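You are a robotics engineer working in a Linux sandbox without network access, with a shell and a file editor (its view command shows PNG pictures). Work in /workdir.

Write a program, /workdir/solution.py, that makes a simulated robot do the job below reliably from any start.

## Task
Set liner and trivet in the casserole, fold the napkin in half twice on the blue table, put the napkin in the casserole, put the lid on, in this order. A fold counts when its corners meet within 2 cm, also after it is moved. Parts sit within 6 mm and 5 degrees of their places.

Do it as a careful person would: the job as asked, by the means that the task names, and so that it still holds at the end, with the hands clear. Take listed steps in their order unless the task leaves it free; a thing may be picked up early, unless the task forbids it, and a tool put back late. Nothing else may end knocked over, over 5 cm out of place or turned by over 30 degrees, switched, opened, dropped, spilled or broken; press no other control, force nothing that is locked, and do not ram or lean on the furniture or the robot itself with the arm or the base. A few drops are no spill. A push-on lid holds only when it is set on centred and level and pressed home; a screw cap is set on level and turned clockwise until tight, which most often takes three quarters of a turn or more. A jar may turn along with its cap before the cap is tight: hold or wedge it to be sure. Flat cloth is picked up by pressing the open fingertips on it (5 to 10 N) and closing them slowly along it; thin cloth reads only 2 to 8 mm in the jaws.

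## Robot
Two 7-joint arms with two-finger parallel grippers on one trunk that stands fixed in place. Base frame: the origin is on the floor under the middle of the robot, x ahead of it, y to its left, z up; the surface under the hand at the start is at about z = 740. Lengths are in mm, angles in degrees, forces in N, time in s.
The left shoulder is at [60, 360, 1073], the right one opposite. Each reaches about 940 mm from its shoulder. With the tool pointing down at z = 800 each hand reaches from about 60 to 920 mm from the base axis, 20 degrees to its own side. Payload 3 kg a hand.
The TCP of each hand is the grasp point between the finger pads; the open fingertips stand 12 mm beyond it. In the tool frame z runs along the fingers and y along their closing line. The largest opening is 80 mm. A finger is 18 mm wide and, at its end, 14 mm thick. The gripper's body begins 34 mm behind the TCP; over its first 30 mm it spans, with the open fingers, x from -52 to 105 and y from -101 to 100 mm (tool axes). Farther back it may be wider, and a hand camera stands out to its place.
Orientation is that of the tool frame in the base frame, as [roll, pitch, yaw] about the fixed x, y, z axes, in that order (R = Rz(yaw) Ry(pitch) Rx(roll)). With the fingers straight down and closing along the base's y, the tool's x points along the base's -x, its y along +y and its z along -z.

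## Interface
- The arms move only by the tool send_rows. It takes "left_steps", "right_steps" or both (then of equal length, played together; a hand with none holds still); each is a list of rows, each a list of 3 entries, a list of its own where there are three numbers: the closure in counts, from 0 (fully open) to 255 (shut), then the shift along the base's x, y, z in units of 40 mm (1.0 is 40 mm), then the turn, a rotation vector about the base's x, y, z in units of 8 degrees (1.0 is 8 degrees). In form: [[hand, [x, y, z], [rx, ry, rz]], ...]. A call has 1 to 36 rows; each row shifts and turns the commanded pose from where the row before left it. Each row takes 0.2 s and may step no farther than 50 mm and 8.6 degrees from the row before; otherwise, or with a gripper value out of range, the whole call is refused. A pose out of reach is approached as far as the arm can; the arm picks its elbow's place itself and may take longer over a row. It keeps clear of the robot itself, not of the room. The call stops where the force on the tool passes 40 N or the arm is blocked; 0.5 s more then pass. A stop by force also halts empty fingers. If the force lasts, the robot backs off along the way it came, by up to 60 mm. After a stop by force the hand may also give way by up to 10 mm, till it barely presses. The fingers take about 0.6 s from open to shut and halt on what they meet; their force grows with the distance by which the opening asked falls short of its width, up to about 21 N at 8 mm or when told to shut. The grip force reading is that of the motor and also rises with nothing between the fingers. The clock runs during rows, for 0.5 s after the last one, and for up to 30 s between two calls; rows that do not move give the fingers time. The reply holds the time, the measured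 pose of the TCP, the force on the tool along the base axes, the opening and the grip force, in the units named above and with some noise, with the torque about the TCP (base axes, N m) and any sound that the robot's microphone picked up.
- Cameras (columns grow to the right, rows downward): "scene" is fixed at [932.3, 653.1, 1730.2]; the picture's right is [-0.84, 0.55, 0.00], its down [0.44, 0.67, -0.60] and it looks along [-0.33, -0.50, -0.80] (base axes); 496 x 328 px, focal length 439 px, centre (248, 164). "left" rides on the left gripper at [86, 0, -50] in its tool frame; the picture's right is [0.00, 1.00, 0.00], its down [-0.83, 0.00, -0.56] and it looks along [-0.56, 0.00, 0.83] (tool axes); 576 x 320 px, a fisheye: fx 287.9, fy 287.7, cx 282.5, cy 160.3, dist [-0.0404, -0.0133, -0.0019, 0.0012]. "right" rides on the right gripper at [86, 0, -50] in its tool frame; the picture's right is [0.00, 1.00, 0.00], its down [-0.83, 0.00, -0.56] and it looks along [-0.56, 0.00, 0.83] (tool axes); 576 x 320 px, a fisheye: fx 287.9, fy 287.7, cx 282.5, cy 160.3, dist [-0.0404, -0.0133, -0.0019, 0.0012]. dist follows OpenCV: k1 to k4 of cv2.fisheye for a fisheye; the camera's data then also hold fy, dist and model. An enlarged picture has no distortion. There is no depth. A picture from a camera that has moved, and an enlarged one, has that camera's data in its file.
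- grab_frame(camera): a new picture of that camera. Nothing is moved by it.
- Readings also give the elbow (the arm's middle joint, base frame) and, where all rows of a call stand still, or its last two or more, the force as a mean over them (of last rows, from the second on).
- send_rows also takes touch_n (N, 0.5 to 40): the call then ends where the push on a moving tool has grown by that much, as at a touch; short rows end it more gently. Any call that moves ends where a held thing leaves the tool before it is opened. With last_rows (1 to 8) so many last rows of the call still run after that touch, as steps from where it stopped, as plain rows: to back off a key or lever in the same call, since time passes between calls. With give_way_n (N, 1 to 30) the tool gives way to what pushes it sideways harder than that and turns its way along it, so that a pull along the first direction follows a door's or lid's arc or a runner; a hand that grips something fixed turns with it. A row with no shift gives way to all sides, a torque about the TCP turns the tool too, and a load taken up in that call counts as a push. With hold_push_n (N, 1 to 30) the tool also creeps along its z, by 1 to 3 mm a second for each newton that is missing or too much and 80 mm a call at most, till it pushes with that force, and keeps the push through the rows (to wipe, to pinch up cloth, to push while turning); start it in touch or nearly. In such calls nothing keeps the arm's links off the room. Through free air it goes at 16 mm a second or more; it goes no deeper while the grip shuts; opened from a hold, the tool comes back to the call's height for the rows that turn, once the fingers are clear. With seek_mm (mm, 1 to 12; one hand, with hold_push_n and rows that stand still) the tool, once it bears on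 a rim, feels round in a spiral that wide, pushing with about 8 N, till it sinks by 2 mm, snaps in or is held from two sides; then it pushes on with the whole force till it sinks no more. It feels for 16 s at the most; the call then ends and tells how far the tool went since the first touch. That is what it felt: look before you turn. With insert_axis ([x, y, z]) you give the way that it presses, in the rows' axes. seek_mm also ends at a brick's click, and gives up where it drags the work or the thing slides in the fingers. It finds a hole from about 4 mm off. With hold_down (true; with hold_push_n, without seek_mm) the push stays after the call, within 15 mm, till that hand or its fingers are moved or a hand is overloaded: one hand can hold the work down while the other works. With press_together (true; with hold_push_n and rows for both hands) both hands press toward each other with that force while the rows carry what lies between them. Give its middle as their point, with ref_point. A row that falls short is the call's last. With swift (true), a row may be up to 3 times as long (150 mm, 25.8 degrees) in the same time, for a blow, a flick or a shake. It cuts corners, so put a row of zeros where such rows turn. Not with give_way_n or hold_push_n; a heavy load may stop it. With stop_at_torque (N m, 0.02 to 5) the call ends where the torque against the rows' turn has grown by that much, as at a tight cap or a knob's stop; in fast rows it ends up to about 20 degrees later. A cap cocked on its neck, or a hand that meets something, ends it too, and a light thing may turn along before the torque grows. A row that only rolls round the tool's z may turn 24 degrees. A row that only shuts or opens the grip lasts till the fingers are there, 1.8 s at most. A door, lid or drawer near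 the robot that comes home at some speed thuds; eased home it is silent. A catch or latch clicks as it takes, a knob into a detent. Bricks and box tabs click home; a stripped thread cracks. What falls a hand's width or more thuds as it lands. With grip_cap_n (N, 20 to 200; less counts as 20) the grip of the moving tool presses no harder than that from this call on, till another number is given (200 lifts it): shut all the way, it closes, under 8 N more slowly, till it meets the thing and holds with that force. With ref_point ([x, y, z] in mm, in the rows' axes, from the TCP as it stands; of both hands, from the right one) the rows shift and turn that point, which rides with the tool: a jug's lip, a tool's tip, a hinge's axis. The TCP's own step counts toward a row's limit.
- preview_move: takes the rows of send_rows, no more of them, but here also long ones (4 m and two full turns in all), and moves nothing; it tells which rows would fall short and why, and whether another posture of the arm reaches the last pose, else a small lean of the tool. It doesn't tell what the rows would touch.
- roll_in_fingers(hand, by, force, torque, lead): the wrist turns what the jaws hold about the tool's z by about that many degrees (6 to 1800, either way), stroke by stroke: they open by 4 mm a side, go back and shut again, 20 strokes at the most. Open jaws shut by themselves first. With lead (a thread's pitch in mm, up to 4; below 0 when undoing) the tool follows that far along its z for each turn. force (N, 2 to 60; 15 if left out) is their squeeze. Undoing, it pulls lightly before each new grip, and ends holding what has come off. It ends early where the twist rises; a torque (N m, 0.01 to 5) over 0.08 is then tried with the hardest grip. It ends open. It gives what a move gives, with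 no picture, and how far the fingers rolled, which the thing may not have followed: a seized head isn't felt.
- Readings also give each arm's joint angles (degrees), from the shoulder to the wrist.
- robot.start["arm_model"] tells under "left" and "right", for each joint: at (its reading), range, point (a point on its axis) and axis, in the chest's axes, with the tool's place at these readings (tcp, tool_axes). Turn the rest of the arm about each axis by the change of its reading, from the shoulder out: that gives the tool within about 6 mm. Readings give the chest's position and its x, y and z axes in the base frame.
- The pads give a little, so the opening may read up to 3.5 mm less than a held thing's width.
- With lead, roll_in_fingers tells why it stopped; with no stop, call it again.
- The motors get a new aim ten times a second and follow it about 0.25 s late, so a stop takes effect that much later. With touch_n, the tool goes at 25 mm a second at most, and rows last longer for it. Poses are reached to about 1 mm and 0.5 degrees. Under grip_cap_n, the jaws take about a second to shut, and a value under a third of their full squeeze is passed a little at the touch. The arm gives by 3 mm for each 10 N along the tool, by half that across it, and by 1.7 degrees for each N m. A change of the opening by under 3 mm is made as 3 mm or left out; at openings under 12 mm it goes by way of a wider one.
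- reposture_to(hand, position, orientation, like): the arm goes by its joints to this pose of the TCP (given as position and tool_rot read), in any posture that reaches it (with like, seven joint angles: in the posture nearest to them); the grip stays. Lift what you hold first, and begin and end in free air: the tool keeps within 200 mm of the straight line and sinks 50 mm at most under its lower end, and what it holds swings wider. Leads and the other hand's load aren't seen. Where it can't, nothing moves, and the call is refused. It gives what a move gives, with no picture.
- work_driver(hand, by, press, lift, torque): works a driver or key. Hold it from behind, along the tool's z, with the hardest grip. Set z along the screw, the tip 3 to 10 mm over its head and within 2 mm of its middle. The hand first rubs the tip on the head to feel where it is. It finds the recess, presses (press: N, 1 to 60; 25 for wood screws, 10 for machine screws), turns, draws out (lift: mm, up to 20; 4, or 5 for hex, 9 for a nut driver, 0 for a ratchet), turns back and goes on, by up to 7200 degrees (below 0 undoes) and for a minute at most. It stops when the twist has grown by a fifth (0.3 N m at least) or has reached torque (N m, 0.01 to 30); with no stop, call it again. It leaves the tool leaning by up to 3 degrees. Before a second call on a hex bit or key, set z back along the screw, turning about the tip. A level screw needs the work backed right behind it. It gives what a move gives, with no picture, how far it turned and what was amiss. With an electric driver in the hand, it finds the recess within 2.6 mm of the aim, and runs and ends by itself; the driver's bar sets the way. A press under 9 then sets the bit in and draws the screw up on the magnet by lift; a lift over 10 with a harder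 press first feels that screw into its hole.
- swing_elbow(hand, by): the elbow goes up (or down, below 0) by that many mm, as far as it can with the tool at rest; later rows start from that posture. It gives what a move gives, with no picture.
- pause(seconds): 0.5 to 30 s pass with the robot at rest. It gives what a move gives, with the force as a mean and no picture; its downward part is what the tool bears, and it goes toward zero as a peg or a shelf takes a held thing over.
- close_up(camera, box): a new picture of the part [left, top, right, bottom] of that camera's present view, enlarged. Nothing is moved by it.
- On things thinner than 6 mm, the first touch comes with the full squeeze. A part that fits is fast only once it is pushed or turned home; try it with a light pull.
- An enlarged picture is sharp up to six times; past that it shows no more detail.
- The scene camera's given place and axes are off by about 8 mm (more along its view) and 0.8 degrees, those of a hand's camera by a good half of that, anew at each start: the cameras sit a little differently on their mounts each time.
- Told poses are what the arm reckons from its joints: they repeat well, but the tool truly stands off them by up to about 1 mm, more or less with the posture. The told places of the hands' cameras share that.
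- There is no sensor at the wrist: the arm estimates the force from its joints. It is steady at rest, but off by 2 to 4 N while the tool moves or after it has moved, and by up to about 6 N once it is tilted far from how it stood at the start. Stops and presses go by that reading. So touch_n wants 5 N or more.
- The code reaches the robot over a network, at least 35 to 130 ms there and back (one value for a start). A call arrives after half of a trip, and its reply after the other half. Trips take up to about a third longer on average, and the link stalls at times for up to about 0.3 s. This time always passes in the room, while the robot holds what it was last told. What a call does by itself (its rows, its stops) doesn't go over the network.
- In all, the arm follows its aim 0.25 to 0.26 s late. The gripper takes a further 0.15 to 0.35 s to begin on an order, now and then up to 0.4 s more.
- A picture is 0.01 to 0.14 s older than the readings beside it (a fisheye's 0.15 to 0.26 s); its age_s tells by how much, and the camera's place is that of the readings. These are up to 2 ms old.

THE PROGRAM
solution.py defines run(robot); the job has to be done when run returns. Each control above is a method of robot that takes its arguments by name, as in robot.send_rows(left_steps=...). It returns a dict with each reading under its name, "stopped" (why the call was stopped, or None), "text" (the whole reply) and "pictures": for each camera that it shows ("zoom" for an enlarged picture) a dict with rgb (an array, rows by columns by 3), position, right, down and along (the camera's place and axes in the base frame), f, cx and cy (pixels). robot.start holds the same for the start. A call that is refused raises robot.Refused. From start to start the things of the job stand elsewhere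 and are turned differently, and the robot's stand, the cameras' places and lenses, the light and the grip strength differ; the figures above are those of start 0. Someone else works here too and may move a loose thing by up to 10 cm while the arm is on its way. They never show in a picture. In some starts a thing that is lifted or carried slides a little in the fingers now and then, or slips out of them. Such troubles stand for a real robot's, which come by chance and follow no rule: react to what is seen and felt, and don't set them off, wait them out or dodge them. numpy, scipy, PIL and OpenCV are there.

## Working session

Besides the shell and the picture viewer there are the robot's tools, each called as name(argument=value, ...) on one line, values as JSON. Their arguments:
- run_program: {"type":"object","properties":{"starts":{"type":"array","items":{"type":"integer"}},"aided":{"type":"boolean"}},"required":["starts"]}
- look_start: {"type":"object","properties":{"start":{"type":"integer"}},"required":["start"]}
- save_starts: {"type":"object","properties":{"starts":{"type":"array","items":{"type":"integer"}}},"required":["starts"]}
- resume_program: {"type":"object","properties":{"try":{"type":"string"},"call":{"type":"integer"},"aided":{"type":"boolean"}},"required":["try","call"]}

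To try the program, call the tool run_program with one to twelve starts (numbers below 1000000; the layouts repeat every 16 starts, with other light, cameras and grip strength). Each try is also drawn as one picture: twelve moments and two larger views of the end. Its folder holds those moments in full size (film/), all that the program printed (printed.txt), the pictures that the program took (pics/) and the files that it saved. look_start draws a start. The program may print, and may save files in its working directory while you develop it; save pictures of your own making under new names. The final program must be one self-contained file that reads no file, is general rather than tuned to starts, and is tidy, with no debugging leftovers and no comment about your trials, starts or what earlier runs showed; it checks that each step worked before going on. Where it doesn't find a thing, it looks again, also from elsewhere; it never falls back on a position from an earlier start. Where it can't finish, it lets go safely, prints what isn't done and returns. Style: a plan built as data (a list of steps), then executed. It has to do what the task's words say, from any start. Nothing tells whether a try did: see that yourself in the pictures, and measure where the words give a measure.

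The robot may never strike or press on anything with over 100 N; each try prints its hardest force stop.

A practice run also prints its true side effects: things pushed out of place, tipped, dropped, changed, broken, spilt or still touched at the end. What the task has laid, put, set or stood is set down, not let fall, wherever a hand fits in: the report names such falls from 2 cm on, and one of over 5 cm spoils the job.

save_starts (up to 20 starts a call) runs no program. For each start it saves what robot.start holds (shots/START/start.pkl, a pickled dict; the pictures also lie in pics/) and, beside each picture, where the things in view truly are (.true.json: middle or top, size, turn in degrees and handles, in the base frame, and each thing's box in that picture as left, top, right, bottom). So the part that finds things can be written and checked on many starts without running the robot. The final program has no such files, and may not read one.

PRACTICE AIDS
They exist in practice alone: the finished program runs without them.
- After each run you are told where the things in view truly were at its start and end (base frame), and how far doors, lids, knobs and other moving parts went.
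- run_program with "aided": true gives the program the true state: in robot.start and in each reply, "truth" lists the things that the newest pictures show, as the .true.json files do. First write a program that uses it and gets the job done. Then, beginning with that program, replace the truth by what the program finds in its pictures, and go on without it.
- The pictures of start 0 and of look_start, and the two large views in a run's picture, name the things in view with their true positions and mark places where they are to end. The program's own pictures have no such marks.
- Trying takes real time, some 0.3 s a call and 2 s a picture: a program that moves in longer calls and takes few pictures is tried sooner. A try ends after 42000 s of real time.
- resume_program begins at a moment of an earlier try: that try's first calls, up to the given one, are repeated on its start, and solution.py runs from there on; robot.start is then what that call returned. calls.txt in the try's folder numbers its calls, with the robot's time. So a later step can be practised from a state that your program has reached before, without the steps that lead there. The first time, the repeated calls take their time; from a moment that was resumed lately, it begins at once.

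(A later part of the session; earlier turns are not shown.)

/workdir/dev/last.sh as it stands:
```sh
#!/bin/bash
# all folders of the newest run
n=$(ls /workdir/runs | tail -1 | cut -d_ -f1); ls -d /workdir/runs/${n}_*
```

run_program(starts=[8,9,12,14,24,25,28,30,40,41,44,46], aided=true)

```text
start 8: the program ran to its end; ended at 199 s after 111 calls; force stops 5, the hardest at 46 N; side effects: none; picture: runs/022_start8/film.png
truly, at the start (base frame, mm): casserole middle [494.0, -245.0, 768.0], turned -91.0 degrees; steel liner middle [493.0, -565.0, 767.0], turned -121.0 degrees; steel trivet middle [643.0, 386.0, 750.0], turned 94.0 degrees; napkin middle [482.0, 34.0, 741.0], its own corners [[349.0, 157.0, 741.0], [363.0, -101.0, 742.0], [615.0, -90.0, 743.0], [607.0, 168.0, 742.0]], 100% lying open; blue table top [700.0, -100.0, 740.0], turned -90.0 degrees; casserole top [494.0, -245.0, 756.0], turned -91.0 degrees; casserole lid middle [822.0, 41.0, 763.0], turned 1.0 degrees
truly, at the end (base frame, mm): casserole middle [494.0, -245.0, 768.0], turned -91.0 degrees; steel liner middle [493.0, -565.0, 767.0], turned -121.0 degrees; steel trivet middle [643.0, 386.0, 750.0], turned 94.0 degrees; napkin middle [510.0, 95.0, 742.0], its own corners [[640.0, 150.0, 741.0], [462.0, -36.0, 741.0], [466.0, -40.0, 743.0], [641.0, 148.0, 743.0]], 48% lying open; casserole lid middle [822.0, 41.0, 763.0], turned 1.0 degrees
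VARIANT 11 {'k': 11, 'pull': 20, 'tilt1': 20, 'w1': 56, 'step1': 8}
drag 55 20.94146666859973
 sides [258. 258. 252. 259.] -> [257. 259. 254. 259.] moved [10. 19. 21.  9.] top 6.0
 pinched 2.0 2.4 [ 27.  27. -26. -25.] ERR1 al [-6. -4.] lat [ 0. -1.]
   STOP t 90.1 stopped in row 3 (left hand): the force on the tool passed its limit a {'touch_n': 5}
P (44, 10, 3.2, 0) (1.5, 2.9) g [16 19 19 15] res [ 3 -1 -1  2] top 26
   STOP t 105.7 stopped in row 3 (left hand): the force on the tool passed its limit a {'touch_n': 5}
P (44, 6, 4, 8) (2.7, 3.2) g [16 18 18 17] res [-1  1  1 -1] top 25
P (56, 10, 4, 8) (8.7, 3.1) g [25 31 31 25] res [-1  1  1 -1] top 24
   STOP t 143.6 stopped in row 3 (left hand): the force on the tool passed its limit a {'touch_n': 5}
P (56, 6, 4, 8) (8.3, 3.2) g [25 30 31 25] res [-1  0  0 -1] top 24
   STOP t 161.8 stopped in row 3 (left hand): the force on the tool passed its limit a {'touch_n': 5}
   STOP t 168.8 stopped in row 8 (left hand): the force on the tool passed its limit a {'hold_push_n': 10}
P (44, 10, 4, 0) (2.0, 5.3) g [13 19 19 12] res [1 1 1 1] top 24
P (44, 10, 4, 8) (2.6, 3.2) g [13 20 21 14] res [-1  0  0 -1] top 18

start 9: the program ran to its end; ended at 195 s after 110 calls; force stops 0; side effects: none; picture: runs/022_start9/film.png
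truly, at the start (base frame, mm): casserole middle [550.0, -176.0, 768.0], turned 177.0 degrees; steel liner middle [523.0, -487.0, 767.0], turned -179.0 degrees; steel trivet middle [671.0, 473.0, 750.0], turned 165.0 degrees; napkin middle [570.0, 138.0, 741.0], its own corners [[434.0, 258.0, 741.0], [455.0, 0.0, 743.0], [706.0, 17.0, 743.0], [692.0, 275.0, 742.0]], 100% lying open; blue table top [750.0, 0.0, 740.0], turned -90.0 degrees; casserole top [550.0, -176.0, 756.0], turned 177.0 degrees; casserole lid middle [912.0, -101.0, 763.0], turned 67.0 degrees
truly, at the end (base frame, mm): casserole middle [550.0, -176.0, 768.0], turned 177.0 degrees; steel liner middle [523.0, -487.0, 767.0], turned -179.0 degrees; steel trivet middle [671.0, 473.0, 750.0], turned 165.0 degrees; napkin middle [578.0, 138.0, 742.0], its own corners [[710.0, 175.0, 741.0], [518.0, 9.0, 741.0], [531.0, 9.0, 743.0], [713.0, 180.0, 744.0]], 51% lying open; blue table top [750.0, 0.0, 740.0], turned -90.0 degrees; casserole lid middle [912.0, -101.0, 763.0], turned 67.0 degrees
VARIANT 9 {'k': 9, 'pull': 20, 'tilt1': 0, 'w1': 46, 'step1': 8}
drag 20 54.843788831774646
 sides [259. 260. 252. 258.] -> [259. 259. 249. 259.] moved [ 5. 19. 16.  5.] top 7.0
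 pinched 1.9 2.2 [ 15.  12. -13. -14.] ERR1 al [-5. -4.] lat [ 1. -1.]
P (44, 10, 4, 8) (2.4, 1.9) g [ 5 11 19 16] res [ 1 -1 -1  3] top 11
P (56, 10, 11, 0) (4.1, 3.5) g [18 23 28 24] res [ 6 -5 -1  1] top 13
P (44, 10, 3.2, 0) (2.2, 1.9) g [ 9 19 23 15] res [ 6 -4 -1  8] top 14
P (56, 10, 3.2, 0) (2.7, 3.0) g [26 26 28 25] res [ 2 -1  0 -1] top 15
P (44, 10, 3.2, 8) (2.7, 1.9) g [13 19 20 16] res [ 6 -4 -4  6] top 15
P (56, 10, 4, 8) (2.7, 3.0) g [23 25 27 26] res [ 4 -4 -3  1] top 15

start 12: the program ran to its end; ended at 210 s after 110 calls; force stops 3, the hardest at 40 N; side effects: none; picture: runs/022_start12/film.png
truly, at the start (base frame, mm): casserole middle [582.0, -53.0, 768.0], turned -93.0 degrees; steel liner middle [595.0, -346.0, 767.0], turned -103.0 degrees; steel trivet middle [665.0, 528.0, 750.0], turned 135.0 degrees; napkin middle [494.0, 243.0, 741.0], its own corners [[365.0, 370.0, 741.0], [371.0, 112.0, 742.0], [623.0, 115.0, 743.0], [623.0, 373.0, 742.0]], 100% lying open; blue table top [700.0, 100.0, 740.0], turned -90.0 degrees; casserole top [582.0, -53.0, 756.0], turned -93.0 degrees; casserole lid middle [894.0, 166.0, 763.0], turned 124.0 degrees
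truly, at the end (base frame, mm): casserole middle [582.0, -53.0, 768.0], turned -93.0 degrees; steel liner middle [595.0, -346.0, 767.0], turned -103.0 degrees; steel trivet middle [665.0, 528.0, 750.0], turned 135.0 degrees; napkin middle [513.0, 257.0, 743.0], its own corners [[646.0, 303.0, 741.0], [463.0, 132.0, 741.0], [465.0, 128.0, 741.0], [643.0, 287.0, 743.0]], 47% lying open; blue table top [700.0, 100.0, 740.0], turned -90.0 degrees; casserole top [582.0, -53.0, 756.0], turned -93.0 degrees; casserole lid middle [894.0, 166.0, 763.0], turned 124.0 degrees
VARIANT 7 {'k': 7, 'pull': 20, 'tilt1': 20, 'w1': 56, 'step1': 8}
drag 30 38.473365502300226
 sides [259. 260. 252. 259.] -> [257. 260. 253. 259.] moved [10. 20. 21.  8.] top 6.0
 pinched 2.5 2.0 [ 25.  26. -26. -26.] ERR1 al [-1. -6.] lat [-4. -3.]
P (44, 10, 11, 0) (3.9, 2.0) g [16 18 22 17] res [ 3 -4 -1  4] top 17
   STOP t 109.3 stopped in row 3 (left hand): the force on the tool passed its limit a {'touch_n': 5}
P (44, 10, 3.2, 8) (2.8, 3.4) g [17 22 23 25] res [ 8 -3 -2  8] top 17
P (56, 10, 3.2, 0) (3.4, 3.1) g [19 28 29 23] res [-8  4  0 -3] top 18
P (44, 6, 4, 8) (5.3, 9.2) g [19 19 19 21] res [ 2 -1  0  1] top 17
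P (44, 10, 4, 0) (2.2, 5.9) g [15 21 21 14] res [ 0 -1  1 -1] top 17
   STOP t 191.8 stopped in row 3 (left hand): the force on the tool passed its limit a {'touch_n': 5}
   STOP t 207.0 stopped in row 8 (left hand): the force on the tool passed its limit a {'hold_push_n': 10}
P (56, 10, 3.2, 8) (2.5, 2.8) g [23 32 32 31] res [-1  9  9  5] top 21

start 14: the program ran to its end; ended at 248 s after 110 calls; force stops 0; side effects: none; picture: runs/022_start14/film.png
truly, at the start (base frame, mm): casserole middle [563.0, -42.0, 768.0], turned -86.0 degrees; steel liner middle [593.0, -367.0, 767.0], turned 60.0 degrees; steel trivet middle [511.0, 587.0, 750.0], turned 79.0 degrees; napkin middle [545.0, 233.0, 741.0], its own corners [[408.0, 352.0, 741.0], [431.0, 94.0, 742.0], [682.0, 113.0, 743.0], [666.0, 371.0, 742.0]], 100% lying open; blue table top [750.0, 100.0, 740.0], turned -90.0 degrees; casserole top [563.0, -42.0, 756.0], turned -86.0 degrees; casserole lid middle [882.0, 107.0, 763.0], turned -92.0 degrees
truly, at the end (base frame, mm): casserole middle [563.0, -42.0, 768.0], turned -86.0 degrees; steel liner middle [593.0, -367.0, 767.0], turned 60.0 degrees; steel trivet middle [511.0, 587.0, 750.0], turned 79.0 degrees; napkin middle [542.0, 260.0, 742.0], its own corners [[671.0, 324.0, 741.0], [503.0, 127.0, 741.0], [498.0, 125.0, 743.0], [668.0, 316.0, 743.0]], 48% lying open; blue table top [750.0, 100.0, 740.0], turned -90.0 degrees; casserole top [563.0, -42.0, 756.0], turned -86.0 degrees; casserole lid middle [882.0, 107.0, 763.0], turned -92.0 degrees
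VARIANT 10 {'k': 10, 'pull': 12, 'tilt1': 20, 'w1': 56, 'step1': 8}
drag 55 27.771668700409805
 sides [259. 259. 252. 258.] -> [256. 260. 254. 259.] moved [ 5. 10. 12.  2.] top 5.0
 pinched 2.0 1.9 [ 28.  17. -25. -25.] ERR1 al [ 8. -8.] lat [-10.  -8.]
P (44, 10, 4, 0) (2.4, 9.9) g [16 18 18 15] res [ 1  0 -1  1] top 19
P (56, 6, 4, 8) (2.6, 8.8) g [17 18 25 21] res [ 1 -4  1  0] top 20
P (44, 10, 11, 8) (3.2, 9.2) g [16 19 19 17] res [0 1 0 1] top 20
P (56, 6, 4, 0) (2.6, 8.8) g [17 23 25 21] res [ 5 -2 -1  4] top 20
P (44, 10, 4, 8) (2.6, 9.5) g [15 19 20 15] res [-2 -1  0 -2] top 21
P (56, 10, 11, 0) (3.7, 3.2) g [21 31 30 26] res [-2  2  1 -1] top 19

start 24: the program ran to its end; ended at 242 s after 112 calls; force stops 0; side effects: none; picture: runs/022_start24/film.png
truly, at the start (base frame, mm): casserole middle [494.0, -245.0, 768.0], turned -91.0 degrees; steel liner middle [493.0, -565.0, 767.0], turned -121.0 degrees; steel trivet middle [643.0, 386.0, 750.0], turned 94.0 degrees; napkin middle [482.0, 34.0, 741.0], its own corners [[349.0, 157.0, 741.0], [363.0, -101.0, 742.0], [615.0, -90.0, 743.0], [607.0, 168.0, 742.0]], 100% lying open; blue table top [700.0, -100.0, 740.0], turned -90.0 degrees; casserole top [494.0, -245.0, 756.0], turned -91.0 degrees; casserole lid middle [822.0, 41.0, 763.0], turned 1.0 degrees
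truly, at the end (base frame, mm): casserole middle [494.0, -245.0, 768.0], turned -91.0 degrees; steel liner middle [493.0, -565.0, 767.0], turned -121.0 degrees; steel trivet middle [643.0, 386.0, 750.0], turned 94.0 degrees; napkin middle [514.0, 82.0, 741.0], its own corners [[649.0, 132.0, 742.0], [464.0, -48.0, 741.0], [463.0, -51.0, 742.0], [647.0, 123.0, 741.0]], 52% lying open; blue table top [700.0, -100.0, 740.0], turned -90.0 degrees; casserole top [494.0, -245.0, 756.0], turned -91.0 degrees; casserole lid middle [822.0, 41.0, 763.0], turned 1.0 degrees
VARIANT 8 {'k': 8, 'pull': 12, 'tilt1': 20, 'w1': 46, 'step1': 8}
drag 55 20.94146666859973
 sides [258. 259. 251. 259.] -> [257. 258. 254. 258.] moved [ 6.  9. 12.  4.] top 5.0
 pinched 1.8 1.8 [ 17.  15. -13. -13.] ERR1 al [ -5. -11.] lat [-4. -4.]
P (44, 10, 11, 8) (3.5, 4.0) g [16 20 21 19] res [ 6 -3 -2  6] top 14
P (44, 10, 11, 0) (3.0, 4.0) g [17 19 20 21] res [ 2 -3 -3  4] top 15
P (44, 6, 4, 0) (2.2, 3.0) g [16 19 20 19] res [ 4 -5 -4  5] top 14
P (56, 10, 11, 0) (4.5, 3.5) g [24 28 28 23] res [-1  1  1 -2] top 12
P (56, 10, 4, 8) (2.5, 3.0) g [23 28 28 25] res [-4  4  1 -1] top 13
P (44, 6, 4, 8) (2.0, 3.0) g [18 17 18 18] res [ 2 -3 -1  1] top 13

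start 25: the program ran to its end; ended at 182 s after 111 calls; force stops 0; side effects: none; picture: runs/022_start25/film.png
truly, at the start (base frame, mm): casserole middle [550.0, -176.0, 768.0], turned 177.0 degrees; steel liner middle [523.0, -487.0, 767.0], turned -179.0 degrees; steel trivet middle [671.0, 474.0, 750.0], turned 165.0 degrees; napkin middle [570.0, 138.0, 741.0], its own corners [[434.0, 258.0, 741.0], [455.0, 0.0, 743.0], [706.0, 17.0, 743.0], [692.0, 275.0, 742.0]], 100% lying open; blue table top [750.0, 0.0, 740.0], turned -90.0 degrees; casserole top [550.0, -176.0, 756.0], turned 177.0 degrees; casserole lid middle [912.0, -101.0, 763.0], turned 67.0 degrees
truly, at the end (base frame, mm): casserole middle [550.0, -176.0, 768.0], turned 177.0 degrees; steel liner middle [523.0, -487.0, 767.0], turned -179.0 degrees; steel trivet middle [671.0, 474.0, 750.0], turned 165.0 degrees; napkin middle [588.0, 144.0, 741.0], its own corners [[724.0, 188.0, 742.0], [536.0, 14.0, 741.0], [535.0, 12.0, 743.0], [723.0, 183.0, 743.0]], 52% lying open; blue table top [750.0, 0.0, 740.0], turned -90.0 degrees; casserole lid middle [912.0, -101.0, 763.0], turned 67.0 degrees
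VARIANT 4 {'k': 4, 'pull': 12, 'tilt1': 20, 'w1': 46, 'step1': 4}
drag 20 54.843788831774646
 sides [259. 260. 253. 259.] -> [257. 259. 254. 258.] moved [ 5. 11. 12.  3.] top 5.0
 pinched 1.8 1.8 [ 13.  16. -13. -14.] ERR1 al [-6. -6.] lat [-1. -2.]
P (56, 10, 4, 8) (2.9, 2.9) g [18 29 28 25] res [-1  2  1  0] top 11
P (44, 10, 4, 0) (2.3, 8.2) g [16 17 18 18] res [ 2  0 -1  1] top 8
P (44, 10, 3.2, 8) (3.1, 3.8) g [11 19 21 12] res [ 6 -4 -2  5] top 8
P (44, 6, 4, 0) (2.3, 3.2) g [18 22 21 19] res [ 1  0 -1  3] top 8
P (44, 10, 3.2, 0) (4.2, 4.0) g [17 21 23 19] res [ 0 -1 -1  1] top 9
P (56, 10, 11, 0) (2.9, 2.9) g [23 28 29 24] res [-4  1  1 -3] top 8

start 28: the program ran to its end; ended at 192 s after 110 calls; force stops 0; side effects: none; picture: runs/022_start28/film.png
truly, at the start (base frame, mm): casserole middle [582.0, -53.0, 768.0], turned -93.0 degrees; steel liner middle [595.0, -346.0, 767.0], turned -103.0 degrees; steel trivet middle [665.0, 528.0, 750.0], turned 135.0 degrees; napkin middle [494.0, 243.0, 741.0], its own corners [[365.0, 370.0, 741.0], [371.0, 111.0, 742.0], [623.0, 115.0, 743.0], [623.0, 373.0, 742.0]], 100% lying open; blue table top [700.0, 100.0, 740.0], turned -90.0 degrees; casserole top [582.0, -53.0, 756.0], turned -93.0 degrees; casserole lid middle [894.0, 166.0, 763.0], turned 124.0 degrees
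truly, at the end (base frame, mm): casserole middle [582.0, -53.0, 768.0], turned -93.0 degrees; steel liner middle [595.0, -346.0, 767.0], turned -103.0 degrees; steel trivet middle [665.0, 528.0, 750.0], turned 135.0 degrees; napkin middle [507.0, 253.0, 741.0], its own corners [[642.0, 300.0, 741.0], [455.0, 123.0, 741.0], [457.0, 122.0, 743.0], [641.0, 294.0, 743.0]], 52% lying open; blue table top [700.0, 100.0, 740.0], turned -90.0 degrees; casserole top [582.0, -53.0, 756.0], turned -93.0 degrees; casserole lid middle [894.0, 166.0, 763.0], turned 124.0 degrees
VARIANT 0 {'k': 0, 'pull': 12, 'tilt1': 0, 'w1': 46, 'step1': 4}
drag 30 38.47726930476483
 sides [258. 260. 253. 259.] -> [257. 259. 254. 258.] moved [ 4. 11. 12.  3.] top 5.0
 pinched 1.8 2.1 [ 15.  18. -26. -10.] ERR1 al [-4. -7.] lat [-3. -3.]
P (44, 10, 3.2, 0) (3.0, 1.9) g [ 9 19 23 13] res [ 5 -3 -1  4] top 13
P (44, 10, 11, 8) (3.3, 3.1) g [ 1 22 23 10] res [ 6 -1  0  6] top 10
P (44, 10, 11, 0) (2.4, 3.3) g [14 24 29 18] res [-3  1  2  0] top 12
P (44, 10, 3.2, 8) (3.3, 10.3) g [15 16 16 16] res [-2 -1 -1 -1] top 12
P (44, 6, 4, 0) (5.2, 9.9) g [16 18 18 16] res [-1  3  1  0] top 12
P (56, 6, 4, 0) (2.7, 7.0) g [23 25 25 22] res [-1 -1 -1 -2] top 11

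start 30: the program ran to its end; ended at 206 s after 110 calls; force stops 0; side effects: none; picture: runs/022_start30/film.png
truly, at the start (base frame, mm): casserole middle [563.0, -42.0, 768.0], turned -86.0 degrees; steel liner middle [593.0, -367.0, 767.0], turned 60.0 degrees; steel trivet middle [511.0, 587.0, 750.0], turned 79.0 degrees; napkin middle [545.0, 233.0, 741.0], its own corners [[408.0, 352.0, 741.0], [431.0, 94.0, 742.0], [682.0, 113.0, 743.0], [666.0, 371.0, 742.0]], 100% lying open; blue table top [750.0, 100.0, 740.0], turned -90.0 degrees; casserole top [563.0, -42.0, 756.0], turned -86.0 degrees; casserole lid middle [882.0, 107.0, 763.0], turned -92.0 degrees
truly, at the end (base frame, mm): casserole middle [563.0, -42.0, 768.0], turned -86.0 degrees; steel liner middle [593.0, -367.0, 767.0], turned 60.0 degrees; steel trivet middle [511.0, 587.0, 750.0], turned 79.0 degrees; napkin middle [546.0, 257.0, 741.0], its own corners [[676.0, 311.0, 741.0], [501.0, 123.0, 741.0], [506.0, 122.0, 743.0], [678.0, 309.0, 743.0]], 51% lying open; blue table top [750.0, 100.0, 740.0], turned -90.0 degrees; casserole top [563.0, -42.0, 756.0], turned -86.0 degrees; casserole lid middle [882.0, 107.0, 763.0], turned -92.0 degrees
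VARIANT 5 {'k': 5, 'pull': 20, 'tilt1': 20, 'w1': 46, 'step1': 4}
drag 55 27.771668700409805
 sides [259. 259. 252. 258.] -> [258. 259. 253. 259.] moved [ 7. 19. 20.  6.] top 6.0
 pinched 1.7 1.7 [ 36.  13. -14. -13.] ERR1 al [ -2. -19.] lat [-11. -11.]
P (56, 10, 11, 0) (3.4, 9.2) g [18 22 24 19] res [ 4 -4  1  1] top 22
P (44, 10, 11, 0) (2.8, 9.0) g [16 19 18 16] res [ 0  1  1 -1] top 22
P (44, 10, 11, 8) (3.1, 9.2) g [16 17 17 16] res [ 0 -1 -1  0] top 21
P (44, 10, 4, 0) (2.2, 5.0) g [17 20 21 18] res [ 1 -1 -1  1] top 21
P (56, 10, 11, 8) (2.5, 2.5) g [18 21 30 24] res [ 4 -4  3 -2] top 16
P (44, 10, 4, 8) (2.0, 1.7) g [ 6 11 21 15] res [ 2 -1  0  1] top 14

start 40: the program ran to its end; ended at 186 s after 110 calls; force stops 0; side effects: none; picture: runs/022_start40/film.png
truly, at the start (base frame, mm): casserole middle [494.0, -245.0, 768.0], turned -91.0 degrees; steel liner middle [493.0, -565.0, 767.0], turned -121.0 degrees; steel trivet middle [643.0, 386.0, 750.0], turned 94.0 degrees; napkin middle [482.0, 34.0, 741.0], its own corners [[349.0, 157.0, 741.0], [363.0, -101.0, 742.0], [615.0, -90.0, 743.0], [607.0, 168.0, 742.0]], 100% lying open; blue table top [700.0, -100.0, 740.0], turned -90.0 degrees; casserole top [494.0, -245.0, 756.0], turned -91.0 degrees; casserole lid middle [822.0, 41.0, 763.0], turned 1.0 degrees
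truly, at the end (base frame, mm): casserole middle [494.0, -245.0, 768.0], turned -91.0 degrees; steel liner middle [493.0, -565.0, 767.0], turned -121.0 degrees; steel trivet middle [643.0, 386.0, 750.0], turned 94.0 degrees; napkin middle [510.0, 90.0, 742.0], its own corners [[643.0, 133.0, 741.0], [452.0, -39.0, 741.0], [466.0, -41.0, 741.0], [644.0, 137.0, 743.0]], 47% lying open; blue table top [700.0, -100.0, 740.0], turned -90.0 degrees; casserole top [494.0, -245.0, 756.0], turned -91.0 degrees; casserole lid middle [822.0, 41.0, 763.0], turned 1.0 degrees
VARIANT 2 {'k': 2, 'pull': 12, 'tilt1': 20, 'w1': 56, 'step1': 4}
drag 55 20.94146666859973
 sides [258. 259. 252. 258.] -> [257. 259. 253. 259.] moved [ 5.  9. 10.  4.] top 6.0
 pinched 2.2 2.2 [ 27.  26. -26. -26.] ERR1 al [-8. -5.] lat [-1. -1.]
P (44, 10, 3.2, 8) (1.6, 1.9) g [ 7 10 26 22] res [ 6 -6  0  6] top 17
P (56, 10, 11, 0) (5.1, 4.1) g [24 26 28 28] res [ 6 -3 -1  3] top 17
P (56, 10, 3.2, 0) (4.1, 3.5) g [22 26 28 23] res [ 3 -1 -1 -1] top 18
P (56, 10, 3.2, 8) (7.3, 10.0) g [19 25 26 20] res [-3  0  1 -3] top 17
P (44, 10, 3.2, 0) (1.6, 4.3) g [13 21 21 16] res [-1  1  1  0] top 17
P (44, 6, 4, 0) (3.0, 10.0) g [16 18 18 18] res [-1  2  2  1] top 16

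start 41: the program ran to its end; ended at 228 s after 110 calls; force stops 1, the hardest at 40 N; side effects: none; picture: runs/022_start41/film.png
truly, at the start (base frame, mm): casserole middle [550.0, -176.0, 768.0], turned 177.0 degrees; steel liner middle [523.0, -487.0, 767.0], turned -179.0 degrees; steel trivet middle [671.0, 473.0, 750.0], turned 165.0 degrees; napkin middle [570.0, 138.0, 741.0], its own corners [[434.0, 258.0, 741.0], [455.0, 0.0, 743.0], [706.0, 17.0, 743.0], [692.0, 275.0, 742.0]], 100% lying open; blue table top [750.0, 0.0, 740.0], turned -90.0 degrees; casserole top [550.0, -176.0, 756.0], turned 177.0 degrees; casserole lid middle [912.0, -101.0, 763.0], turned 67.0 degrees
truly, at the end (base frame, mm): casserole middle [550.0, -176.0, 768.0], turned 177.0 degrees; steel liner middle [523.0, -487.0, 767.0], turned -179.0 degrees; steel trivet middle [671.0, 473.0, 750.0], turned 165.0 degrees; napkin middle [558.0, 140.0, 743.0], its own corners [[686.0, 193.0, 741.0], [502.0, 14.0, 741.0], [514.0, 14.0, 742.0], [688.0, 196.0, 743.0]], 47% lying open; blue table top [750.0, 0.0, 740.0], turned -90.0 degrees; casserole top [550.0, -176.0, 756.0], turned 177.0 degrees; casserole lid middle [912.0, -101.0, 763.0], turned 67.0 degrees
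VARIANT 6 {'k': 6, 'pull': 12, 'tilt1': 0, 'w1': 56, 'step1': 8}
drag 20 54.843788831774646
 sides [257. 260. 253. 258.] -> [257. 259. 255. 259.] moved [ 5. 10. 12.  4.] top 5.0
 pinched 2.0 1.9 [ 28.  16. -26. -26.] ERR1 al [-10.  -4.] lat [0. 1.]
P (56, 10, 3.2, 0) (2.0, 3.1) g [25 20 28 25] res [ 16 -10  -4  14] top 25
P (44, 10, 3.2, 8) (2.0, 2.7) g [21 21 20 22] res [ 3 -3 -4  1] top 25
P (44, 6, 4, 8) (1.5, 2.2) g [22 16 18 23] res [ 2 -6 -4  2] top 24
   STOP t 139.4 stopped in row 3 (left hand): the force on the tool passed its limit a {'touch_n': 5}
P (44, 10, 11, 8) (1.5, 3.2) g [15 21 21 19] res [-1 -1 -1 -2] top 23
P (56, 10, 4, 8) (1.5, 2.6) g [25 28 29 28] res [ 1 -1 -1  3] top 22
P (56, 6, 4, 0) (2.6, 2.6) g [21 26 27 25] res [ 2 -1 -1  3] top 24

start 44: the program ran to its end; ended at 207 s after 110 calls; force stops 1, the hardest at 40 N; side effects: none; picture: runs/022_start44/film.png
truly, at the start (base frame, mm): casserole middle [582.0, -53.0, 768.0], turned -93.0 degrees; steel liner middle [595.0, -346.0, 767.0], turned -103.0 degrees; steel trivet middle [665.0, 528.0, 750.0], turned 135.0 degrees; napkin middle [494.0, 243.0, 741.0], its own corners [[365.0, 370.0, 741.0], [371.0, 111.0, 742.0], [623.0, 115.0, 743.0], [623.0, 373.0, 742.0]], 100% lying open; blue table top [700.0, 100.0, 740.0], turned -90.0 degrees; casserole top [582.0, -53.0, 756.0], turned -93.0 degrees; casserole lid middle [894.0, 166.0, 763.0], turned 124.0 degrees
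truly, at the end (base frame, mm): casserole middle [582.0, -53.0, 768.0], turned -93.0 degrees; steel liner middle [595.0, -346.0, 767.0], turned -103.0 degrees; steel trivet middle [665.0, 528.0, 750.0], turned 135.0 degrees; napkin middle [508.0, 261.0, 743.0], its own corners [[636.0, 315.0, 741.0], [455.0, 131.0, 741.0], [472.0, 130.0, 742.0], [638.0, 314.0, 743.0]], 46% lying open; blue table top [700.0, 100.0, 740.0], turned -90.0 degrees; casserole lid middle [894.0, 166.0, 763.0], turned 124.0 degrees
VARIANT 3 {'k': 3, 'pull': 20, 'tilt1': 0, 'w1': 56, 'step1': 4}
drag 30 38.47726930476483
 sides [258. 260. 253. 259.] -> [257. 258. 253. 259.] moved [10. 20. 20.  9.] top 6.0
 pinched 2.3 2.1 [ 27.  26. -26. -26.] ERR1 al [-11.  -4.] lat [1. 4.]
P (44, 10, 11, 8) (3.4, 2.9) g [15 23 33 21] res [-1 -1  5  1] top 25
P (56, 10, 11, 8) (1.7, 4.6) g [27 29 30 28] res [ 3 -1 -1 -2] top 24
   STOP t 141.9 stopped in row 6 (left hand): the held thing left the tool; the comman {'hold_push_n': 10}
   STOP t 144.9 stopped in row 7 (left hand): the force on the tool passed its limit a {'hold_push_n': 10}
P (44, 10, 4, 8) (18.4, 19.4) g [12 14 16 14] res [2 7 7 2] top 24
P (44, 10, 4, 0) (7.4, 9.7) g [12 16 18 16] res [-6 -3 -1 -1] top 26
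P (56, 6, 4, 8) (8.6, 2.9) g [22 30 39 28] res [-2  1  4  0] top 26
P (44, 10, 3.2, 0) (9.3, 10.1) g [15 19 18 13] res [ 1 -1 -1 -1] top 25

start 46: the program ran to its end; ended at 211 s after 110 calls; force stops 0; side effects: none; picture: runs/022_start46/film.png
truly, at the start (base frame, mm): casserole middle [563.0, -42.0, 768.0], turned -86.0 degrees; steel liner middle [593.0, -367.0, 767.0], turned 60.0 degrees; steel trivet middle [511.0, 587.0, 750.0], turned 79.0 degrees; napkin middle [545.0, 233.0, 741.0], its own corners [[408.0, 352.0, 741.0], [431.0, 94.0, 742.0], [682.0, 113.0, 743.0], [666.0, 371.0, 742.0]], 100% lying open; blue table top [750.0, 100.0, 740.0], turned -90.0 degrees; casserole top [563.0, -42.0, 756.0], turned -86.0 degrees; casserole lid middle [882.0, 107.0, 763.0], turned -92.0 degrees
truly, at the end (base frame, mm): casserole middle [563.0, -42.0, 768.0], turned -86.0 degrees; steel liner middle [593.0, -367.0, 767.0], turned 60.0 degrees; steel trivet middle [511.0, 587.0, 750.0], turned 79.0 degrees; napkin middle [542.0, 248.0, 742.0], its own corners [[675.0, 284.0, 741.0], [481.0, 117.0, 741.0], [498.0, 117.0, 743.0], [678.0, 292.0, 743.0]], 52% lying open; blue table top [750.0, 100.0, 740.0], turned -90.0 degrees; casserole lid middle [882.0, 107.0, 763.0], turned -92.0 degrees
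VARIANT 1 {'k': 1, 'pull': 20, 'tilt1': 20, 'w1': 46, 'step1': 4}
drag 55 27.771668700409805
 sides [259. 259. 253. 258.] -> [257. 259. 255. 259.] moved [ 7. 18. 20.  5.] top 6.0
 pinched 1.8 1.8 [ 16.  13. -14. -13.] ERR1 al [-1. -8.] lat [-3. -4.]
P (44, 10, 4, 0) (2.0, 6.8) g [16 20 20 16] res [ 3 -1  0  3] top 13
P (56, 6, 4, 8) (2.8, 2.8) g [18 21 27 25] res [ 8 -7  0  0] top 13
P (56, 10, 11, 0) (3.5, 5.0) g [16 25 29 24] res [ 6 -4  0  3] top 14
P (44, 10, 3.2, 8) (8.5, 3.5) g [13 20 21 16] res [-3 -1  0 -1] top 15
P (56, 10, 3.2, 8) (3.0, 2.8) g [16 23 28 24] res [ 6 -4 -1  3] top 15
P (56, 6, 4, 0) (2.8, 3.0) g [16 25 25 26] res [ 5 -4 -4  6] top 15
```

```bash
cd /workdir; cat $(for d in $(bash dev/last.sh); do echo $d/printed.txt; done) | grep '^P' | sort
```

```text
P (44, 10, 11, 0) (2.4, 3.3) g [14 24 29 18] res [-3  1  2  0] top 12
P (44, 10, 11, 0) (2.8, 9.0) g [16 19 18 16] res [ 0  1  1 -1] top 22
P (44, 10, 11, 0) (3.0, 4.0) g [17 19 20 21] res [ 2 -3 -3  4] top 15
P (44, 10, 11, 0) (3.9, 2.0) g [16 18 22 17] res [ 3 -4 -1  4] top 17
P (44, 10, 11, 8) (1.5, 3.2) g [15 21 21 19] res [-1 -1 -1 -2] top 23
P (44, 10, 11, 8) (3.1, 9.2) g [16 17 17 16] res [ 0 -1 -1  0] top 21
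P (44, 10, 11, 8) (3.2, 9.2) g [16 19 19 17] res [0 1 0 1] top 20
P (44, 10, 11, 8) (3.3, 3.1) g [ 1 22 23 10] res [ 6 -1  0  6] top 10
P (44, 10, 11, 8) (3.4, 2.9) g [15 23 33 21] res [-1 -1  5  1] top 25
P (44, 10, 11, 8) (3.5, 4.0) g [16 20 21 19] res [ 6 -3 -2  6] top 14
P (44, 10, 3.2, 0) (1.5, 2.9) g [16 19 19 15] res [ 3 -1 -1  2] top 26
P (44, 10, 3.2, 0) (1.6, 4.3) g [13 21 21 16] res [-1  1  1  0] top 17
P (44, 10, 3.2, 0) (2.2, 1.9) g [ 9 19 23 15] res [ 6 -4 -1  8] top 14
P (44, 10, 3.2, 0) (3.0, 1.9) g [ 9 19 23 13] res [ 5 -3 -1  4] top 13
P (44, 10, 3.2, 0) (4.2, 4.0) g [17 21 23 19] res [ 0 -1 -1  1] top 9
P (44, 10, 3.2, 0) (9.3, 10.1) g [15 19 18 13] res [ 1 -1 -1 -1] top 25
P (44, 10, 3.2, 8) (1.6, 1.9) g [ 7 10 26 22] res [ 6 -6  0  6] top 17
P (44, 10, 3.2, 8) (2.0, 2.7) g [21 21 20 22] res [ 3 -3 -4  1] top 25
P (44, 10, 3.2, 8) (2.7, 1.9) g [13 19 20 16] res [ 6 -4 -4  6] top 15
P (44, 10, 3.2, 8) (2.8, 3.4) g [17 22 23 25] res [ 8 -3 -2  8] top 17
P (44, 10, 3.2, 8) (3.1, 3.8) g [11 19 21 12] res [ 6 -4 -2  5] top 8
P (44, 10, 3.2, 8) (3.3, 10.3) g [15 16 16 16] res [-2 -1 -1 -1] top 12
P (44, 10, 3.2, 8) (8.5, 3.5) g [13 20 21 16] res [-3 -1  0 -1] top 15
P (44, 10, 4, 0) (2.0, 5.3) g [13 19 19 12] res [1 1 1 1] top 24
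P (44, 10, 4, 0) (2.0, 6.8) g [16 20 20 16] res [ 3 -1  0  3] top 13
P (44, 10, 4, 0) (2.2, 5.0) g [17 20 21 18] res [ 1 -1 -1  1] top 21
P (44, 10, 4, 0) (2.2, 5.9) g [15 21 21 14] res [ 0 -1  1 -1] top 17
P (44, 10, 4, 0) (2.3, 8.2) g [16 17 18 18] res [ 2  0 -1  1] top 8
P (44, 10, 4, 0) (2.4, 9.9) g [16 18 18 15] res [ 1  0 -1  1] top 19
P (44, 10, 4, 0) (7.4, 9.7) g [12 16 18 16] res [-6 -3 -1 -1] top 26
P (44, 10, 4, 8) (18.4, 19.4) g [12 14 16 14] res [2 7 7 2] top 24
P (44, 10, 4, 8) (2.0, 1.7) g [ 6 11 21 15] res [ 2 -1  0  1] top 14
P (44, 10, 4, 8) (2.4, 1.9) g [ 5 11 19 16] res [ 1 -1 -1  3] top 11
P (44, 10, 4, 8) (2.6, 3.2) g [13 20 21 14] res [-1  0  0 -1] top 18
P (44, 10, 4, 8) (2.6, 9.5) g [15 19 20 15] res [-2 -1  0 -2] top 21
P (44, 6, 4, 0) (2.2, 3.0) g [16 19 20 19] res [ 4 -5 -4  5] top 14
P (44, 6, 4, 0) (2.3, 3.2) g [18 22 21 19] res [ 1  0 -1  3] top 8
P (44, 6, 4, 0) (3.0, 10.0) g [16 18 18 18] res [-1  2  2  1] top 16
P (44, 6, 4, 0) (5.2, 9.9) g [16 18 18 16] res [-1  3  1  0] top 12
P (44, 6, 4, 8) (1.5, 2.2) g [22 16 18 23] res [ 2 -6 -4  2] top 24
P (44, 6, 4, 8) (2.0, 3.0) g [18 17 18 18] res [ 2 -3 -1  1] top 13
P (44, 6, 4, 8) (2.7, 3.2) g [16 18 18 17] res [-1  1  1 -1] top 25
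P (44, 6, 4, 8) (5.3, 9.2) g [19 19 19 21] res [ 2 -1  0  1] top 17
P (56, 10, 11, 0) (2.9, 2.9) g [23 28 29 24] res [-4  1  1 -3] top 8
P (56, 10, 11, 0) (3.4, 9.2) g [18 22 24 19] res [ 4 -4  1  1] top 22
P (56, 10, 11, 0) (3.5, 5.0) g [16 25 29 24] res [ 6 -4  0  3] top 14
P (56, 10, 11, 0) (3.7, 3.2) g [21 31 30 26] res [-2  2  1 -1] top 19
P (56, 10, 11, 0) (4.1, 3.5) g [18 23 28 24] res [ 6 -5 -1  1] top 13
P (56, 10, 11, 0) (4.5, 3.5) g [24 28 28 23] res [-1  1  1 -2] top 12
P (56, 10, 11, 0) (5.1, 4.1) g [24 26 28 28] res [ 6 -3 -1  3] top 17
P (56, 10, 11, 8) (1.7, 4.6) g [27 29 30 28] res [ 3 -1 -1 -2] top 24
P (56, 10, 11, 8) (2.5, 2.5) g [18 21 30 24] res [ 4 -4  3 -2] top 16
P (56, 10, 3.2, 0) (2.0, 3.1) g [25 20 28 25] res [ 16 -10  -4  14] top 25
P (56, 10, 3.2, 0) (2.7, 3.0) g [26 26 28 25] res [ 2 -1  0 -1] top 15
P (56, 10, 3.2, 0) (3.4, 3.1) g [19 28 29 23] res [-8  4  0 -3] top 18
P (56, 10, 3.2, 0) (4.1, 3.5) g [22 26 28 23] res [ 3 -1 -1 -1] top 18
P (56, 10, 3.2, 8) (2.5, 2.8) g [23 32 32 31] res [-1  9  9  5] top 21
P (56, 10, 3.2, 8) (3.0, 2.8) g [16 23 28 24] res [ 6 -4 -1  3] top 15
P (56, 10, 3.2, 8) (7.3, 10.0) g [19 25 26 20] res [-3  0  1 -3] top 17
P (56, 10, 4, 8) (1.5, 2.6) g [25 28 29 28] res [ 1 -1 -1  3] top 22
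P (56, 10, 4, 8) (2.5, 3.0) g [23 28 28 25] res [-4  4  1 -1] top 13
P (56, 10, 4, 8) (2.7, 3.0) g [23 25 27 26] res [ 4 -4 -3  1] top 15
P (56, 10, 4, 8) (2.9, 2.9) g [18 29 28 25] res [-1  2  1  0] top 11
P (56, 10, 4, 8) (8.7, 3.1) g [25 31 31 25] res [-1  1  1 -1] top 24
P (56, 6, 4, 0) (2.6, 2.6) g [21 26 27 25] res [ 2 -1 -1  3] top 24
P (56, 6, 4, 0) (2.6, 8.8) g [17 23 25 21] res [ 5 -2 -1  4] top 20
P (56, 6, 4, 0) (2.7, 7.0) g [23 25 25 22] res [-1 -1 -1 -2] top 11
P (56, 6, 4, 0) (2.8, 3.0) g [16 25 25 26] res [ 5 -4 -4  6] top 15
P (56, 6, 4, 8) (2.6, 8.8) g [17 18 25 21] res [ 1 -4  1  0] top 20
P (56, 6, 4, 8) (2.8, 2.8) g [18 21 27 25] res [ 8 -7  0  0] top 13
P (56, 6, 4, 8) (8.3, 3.2) g [25 30 31 25] res [-1  0  0 -1] top 24
P (56, 6, 4, 8) (8.6, 2.9) g [22 30 39 28] res [-2  1  4  0] top 26
```

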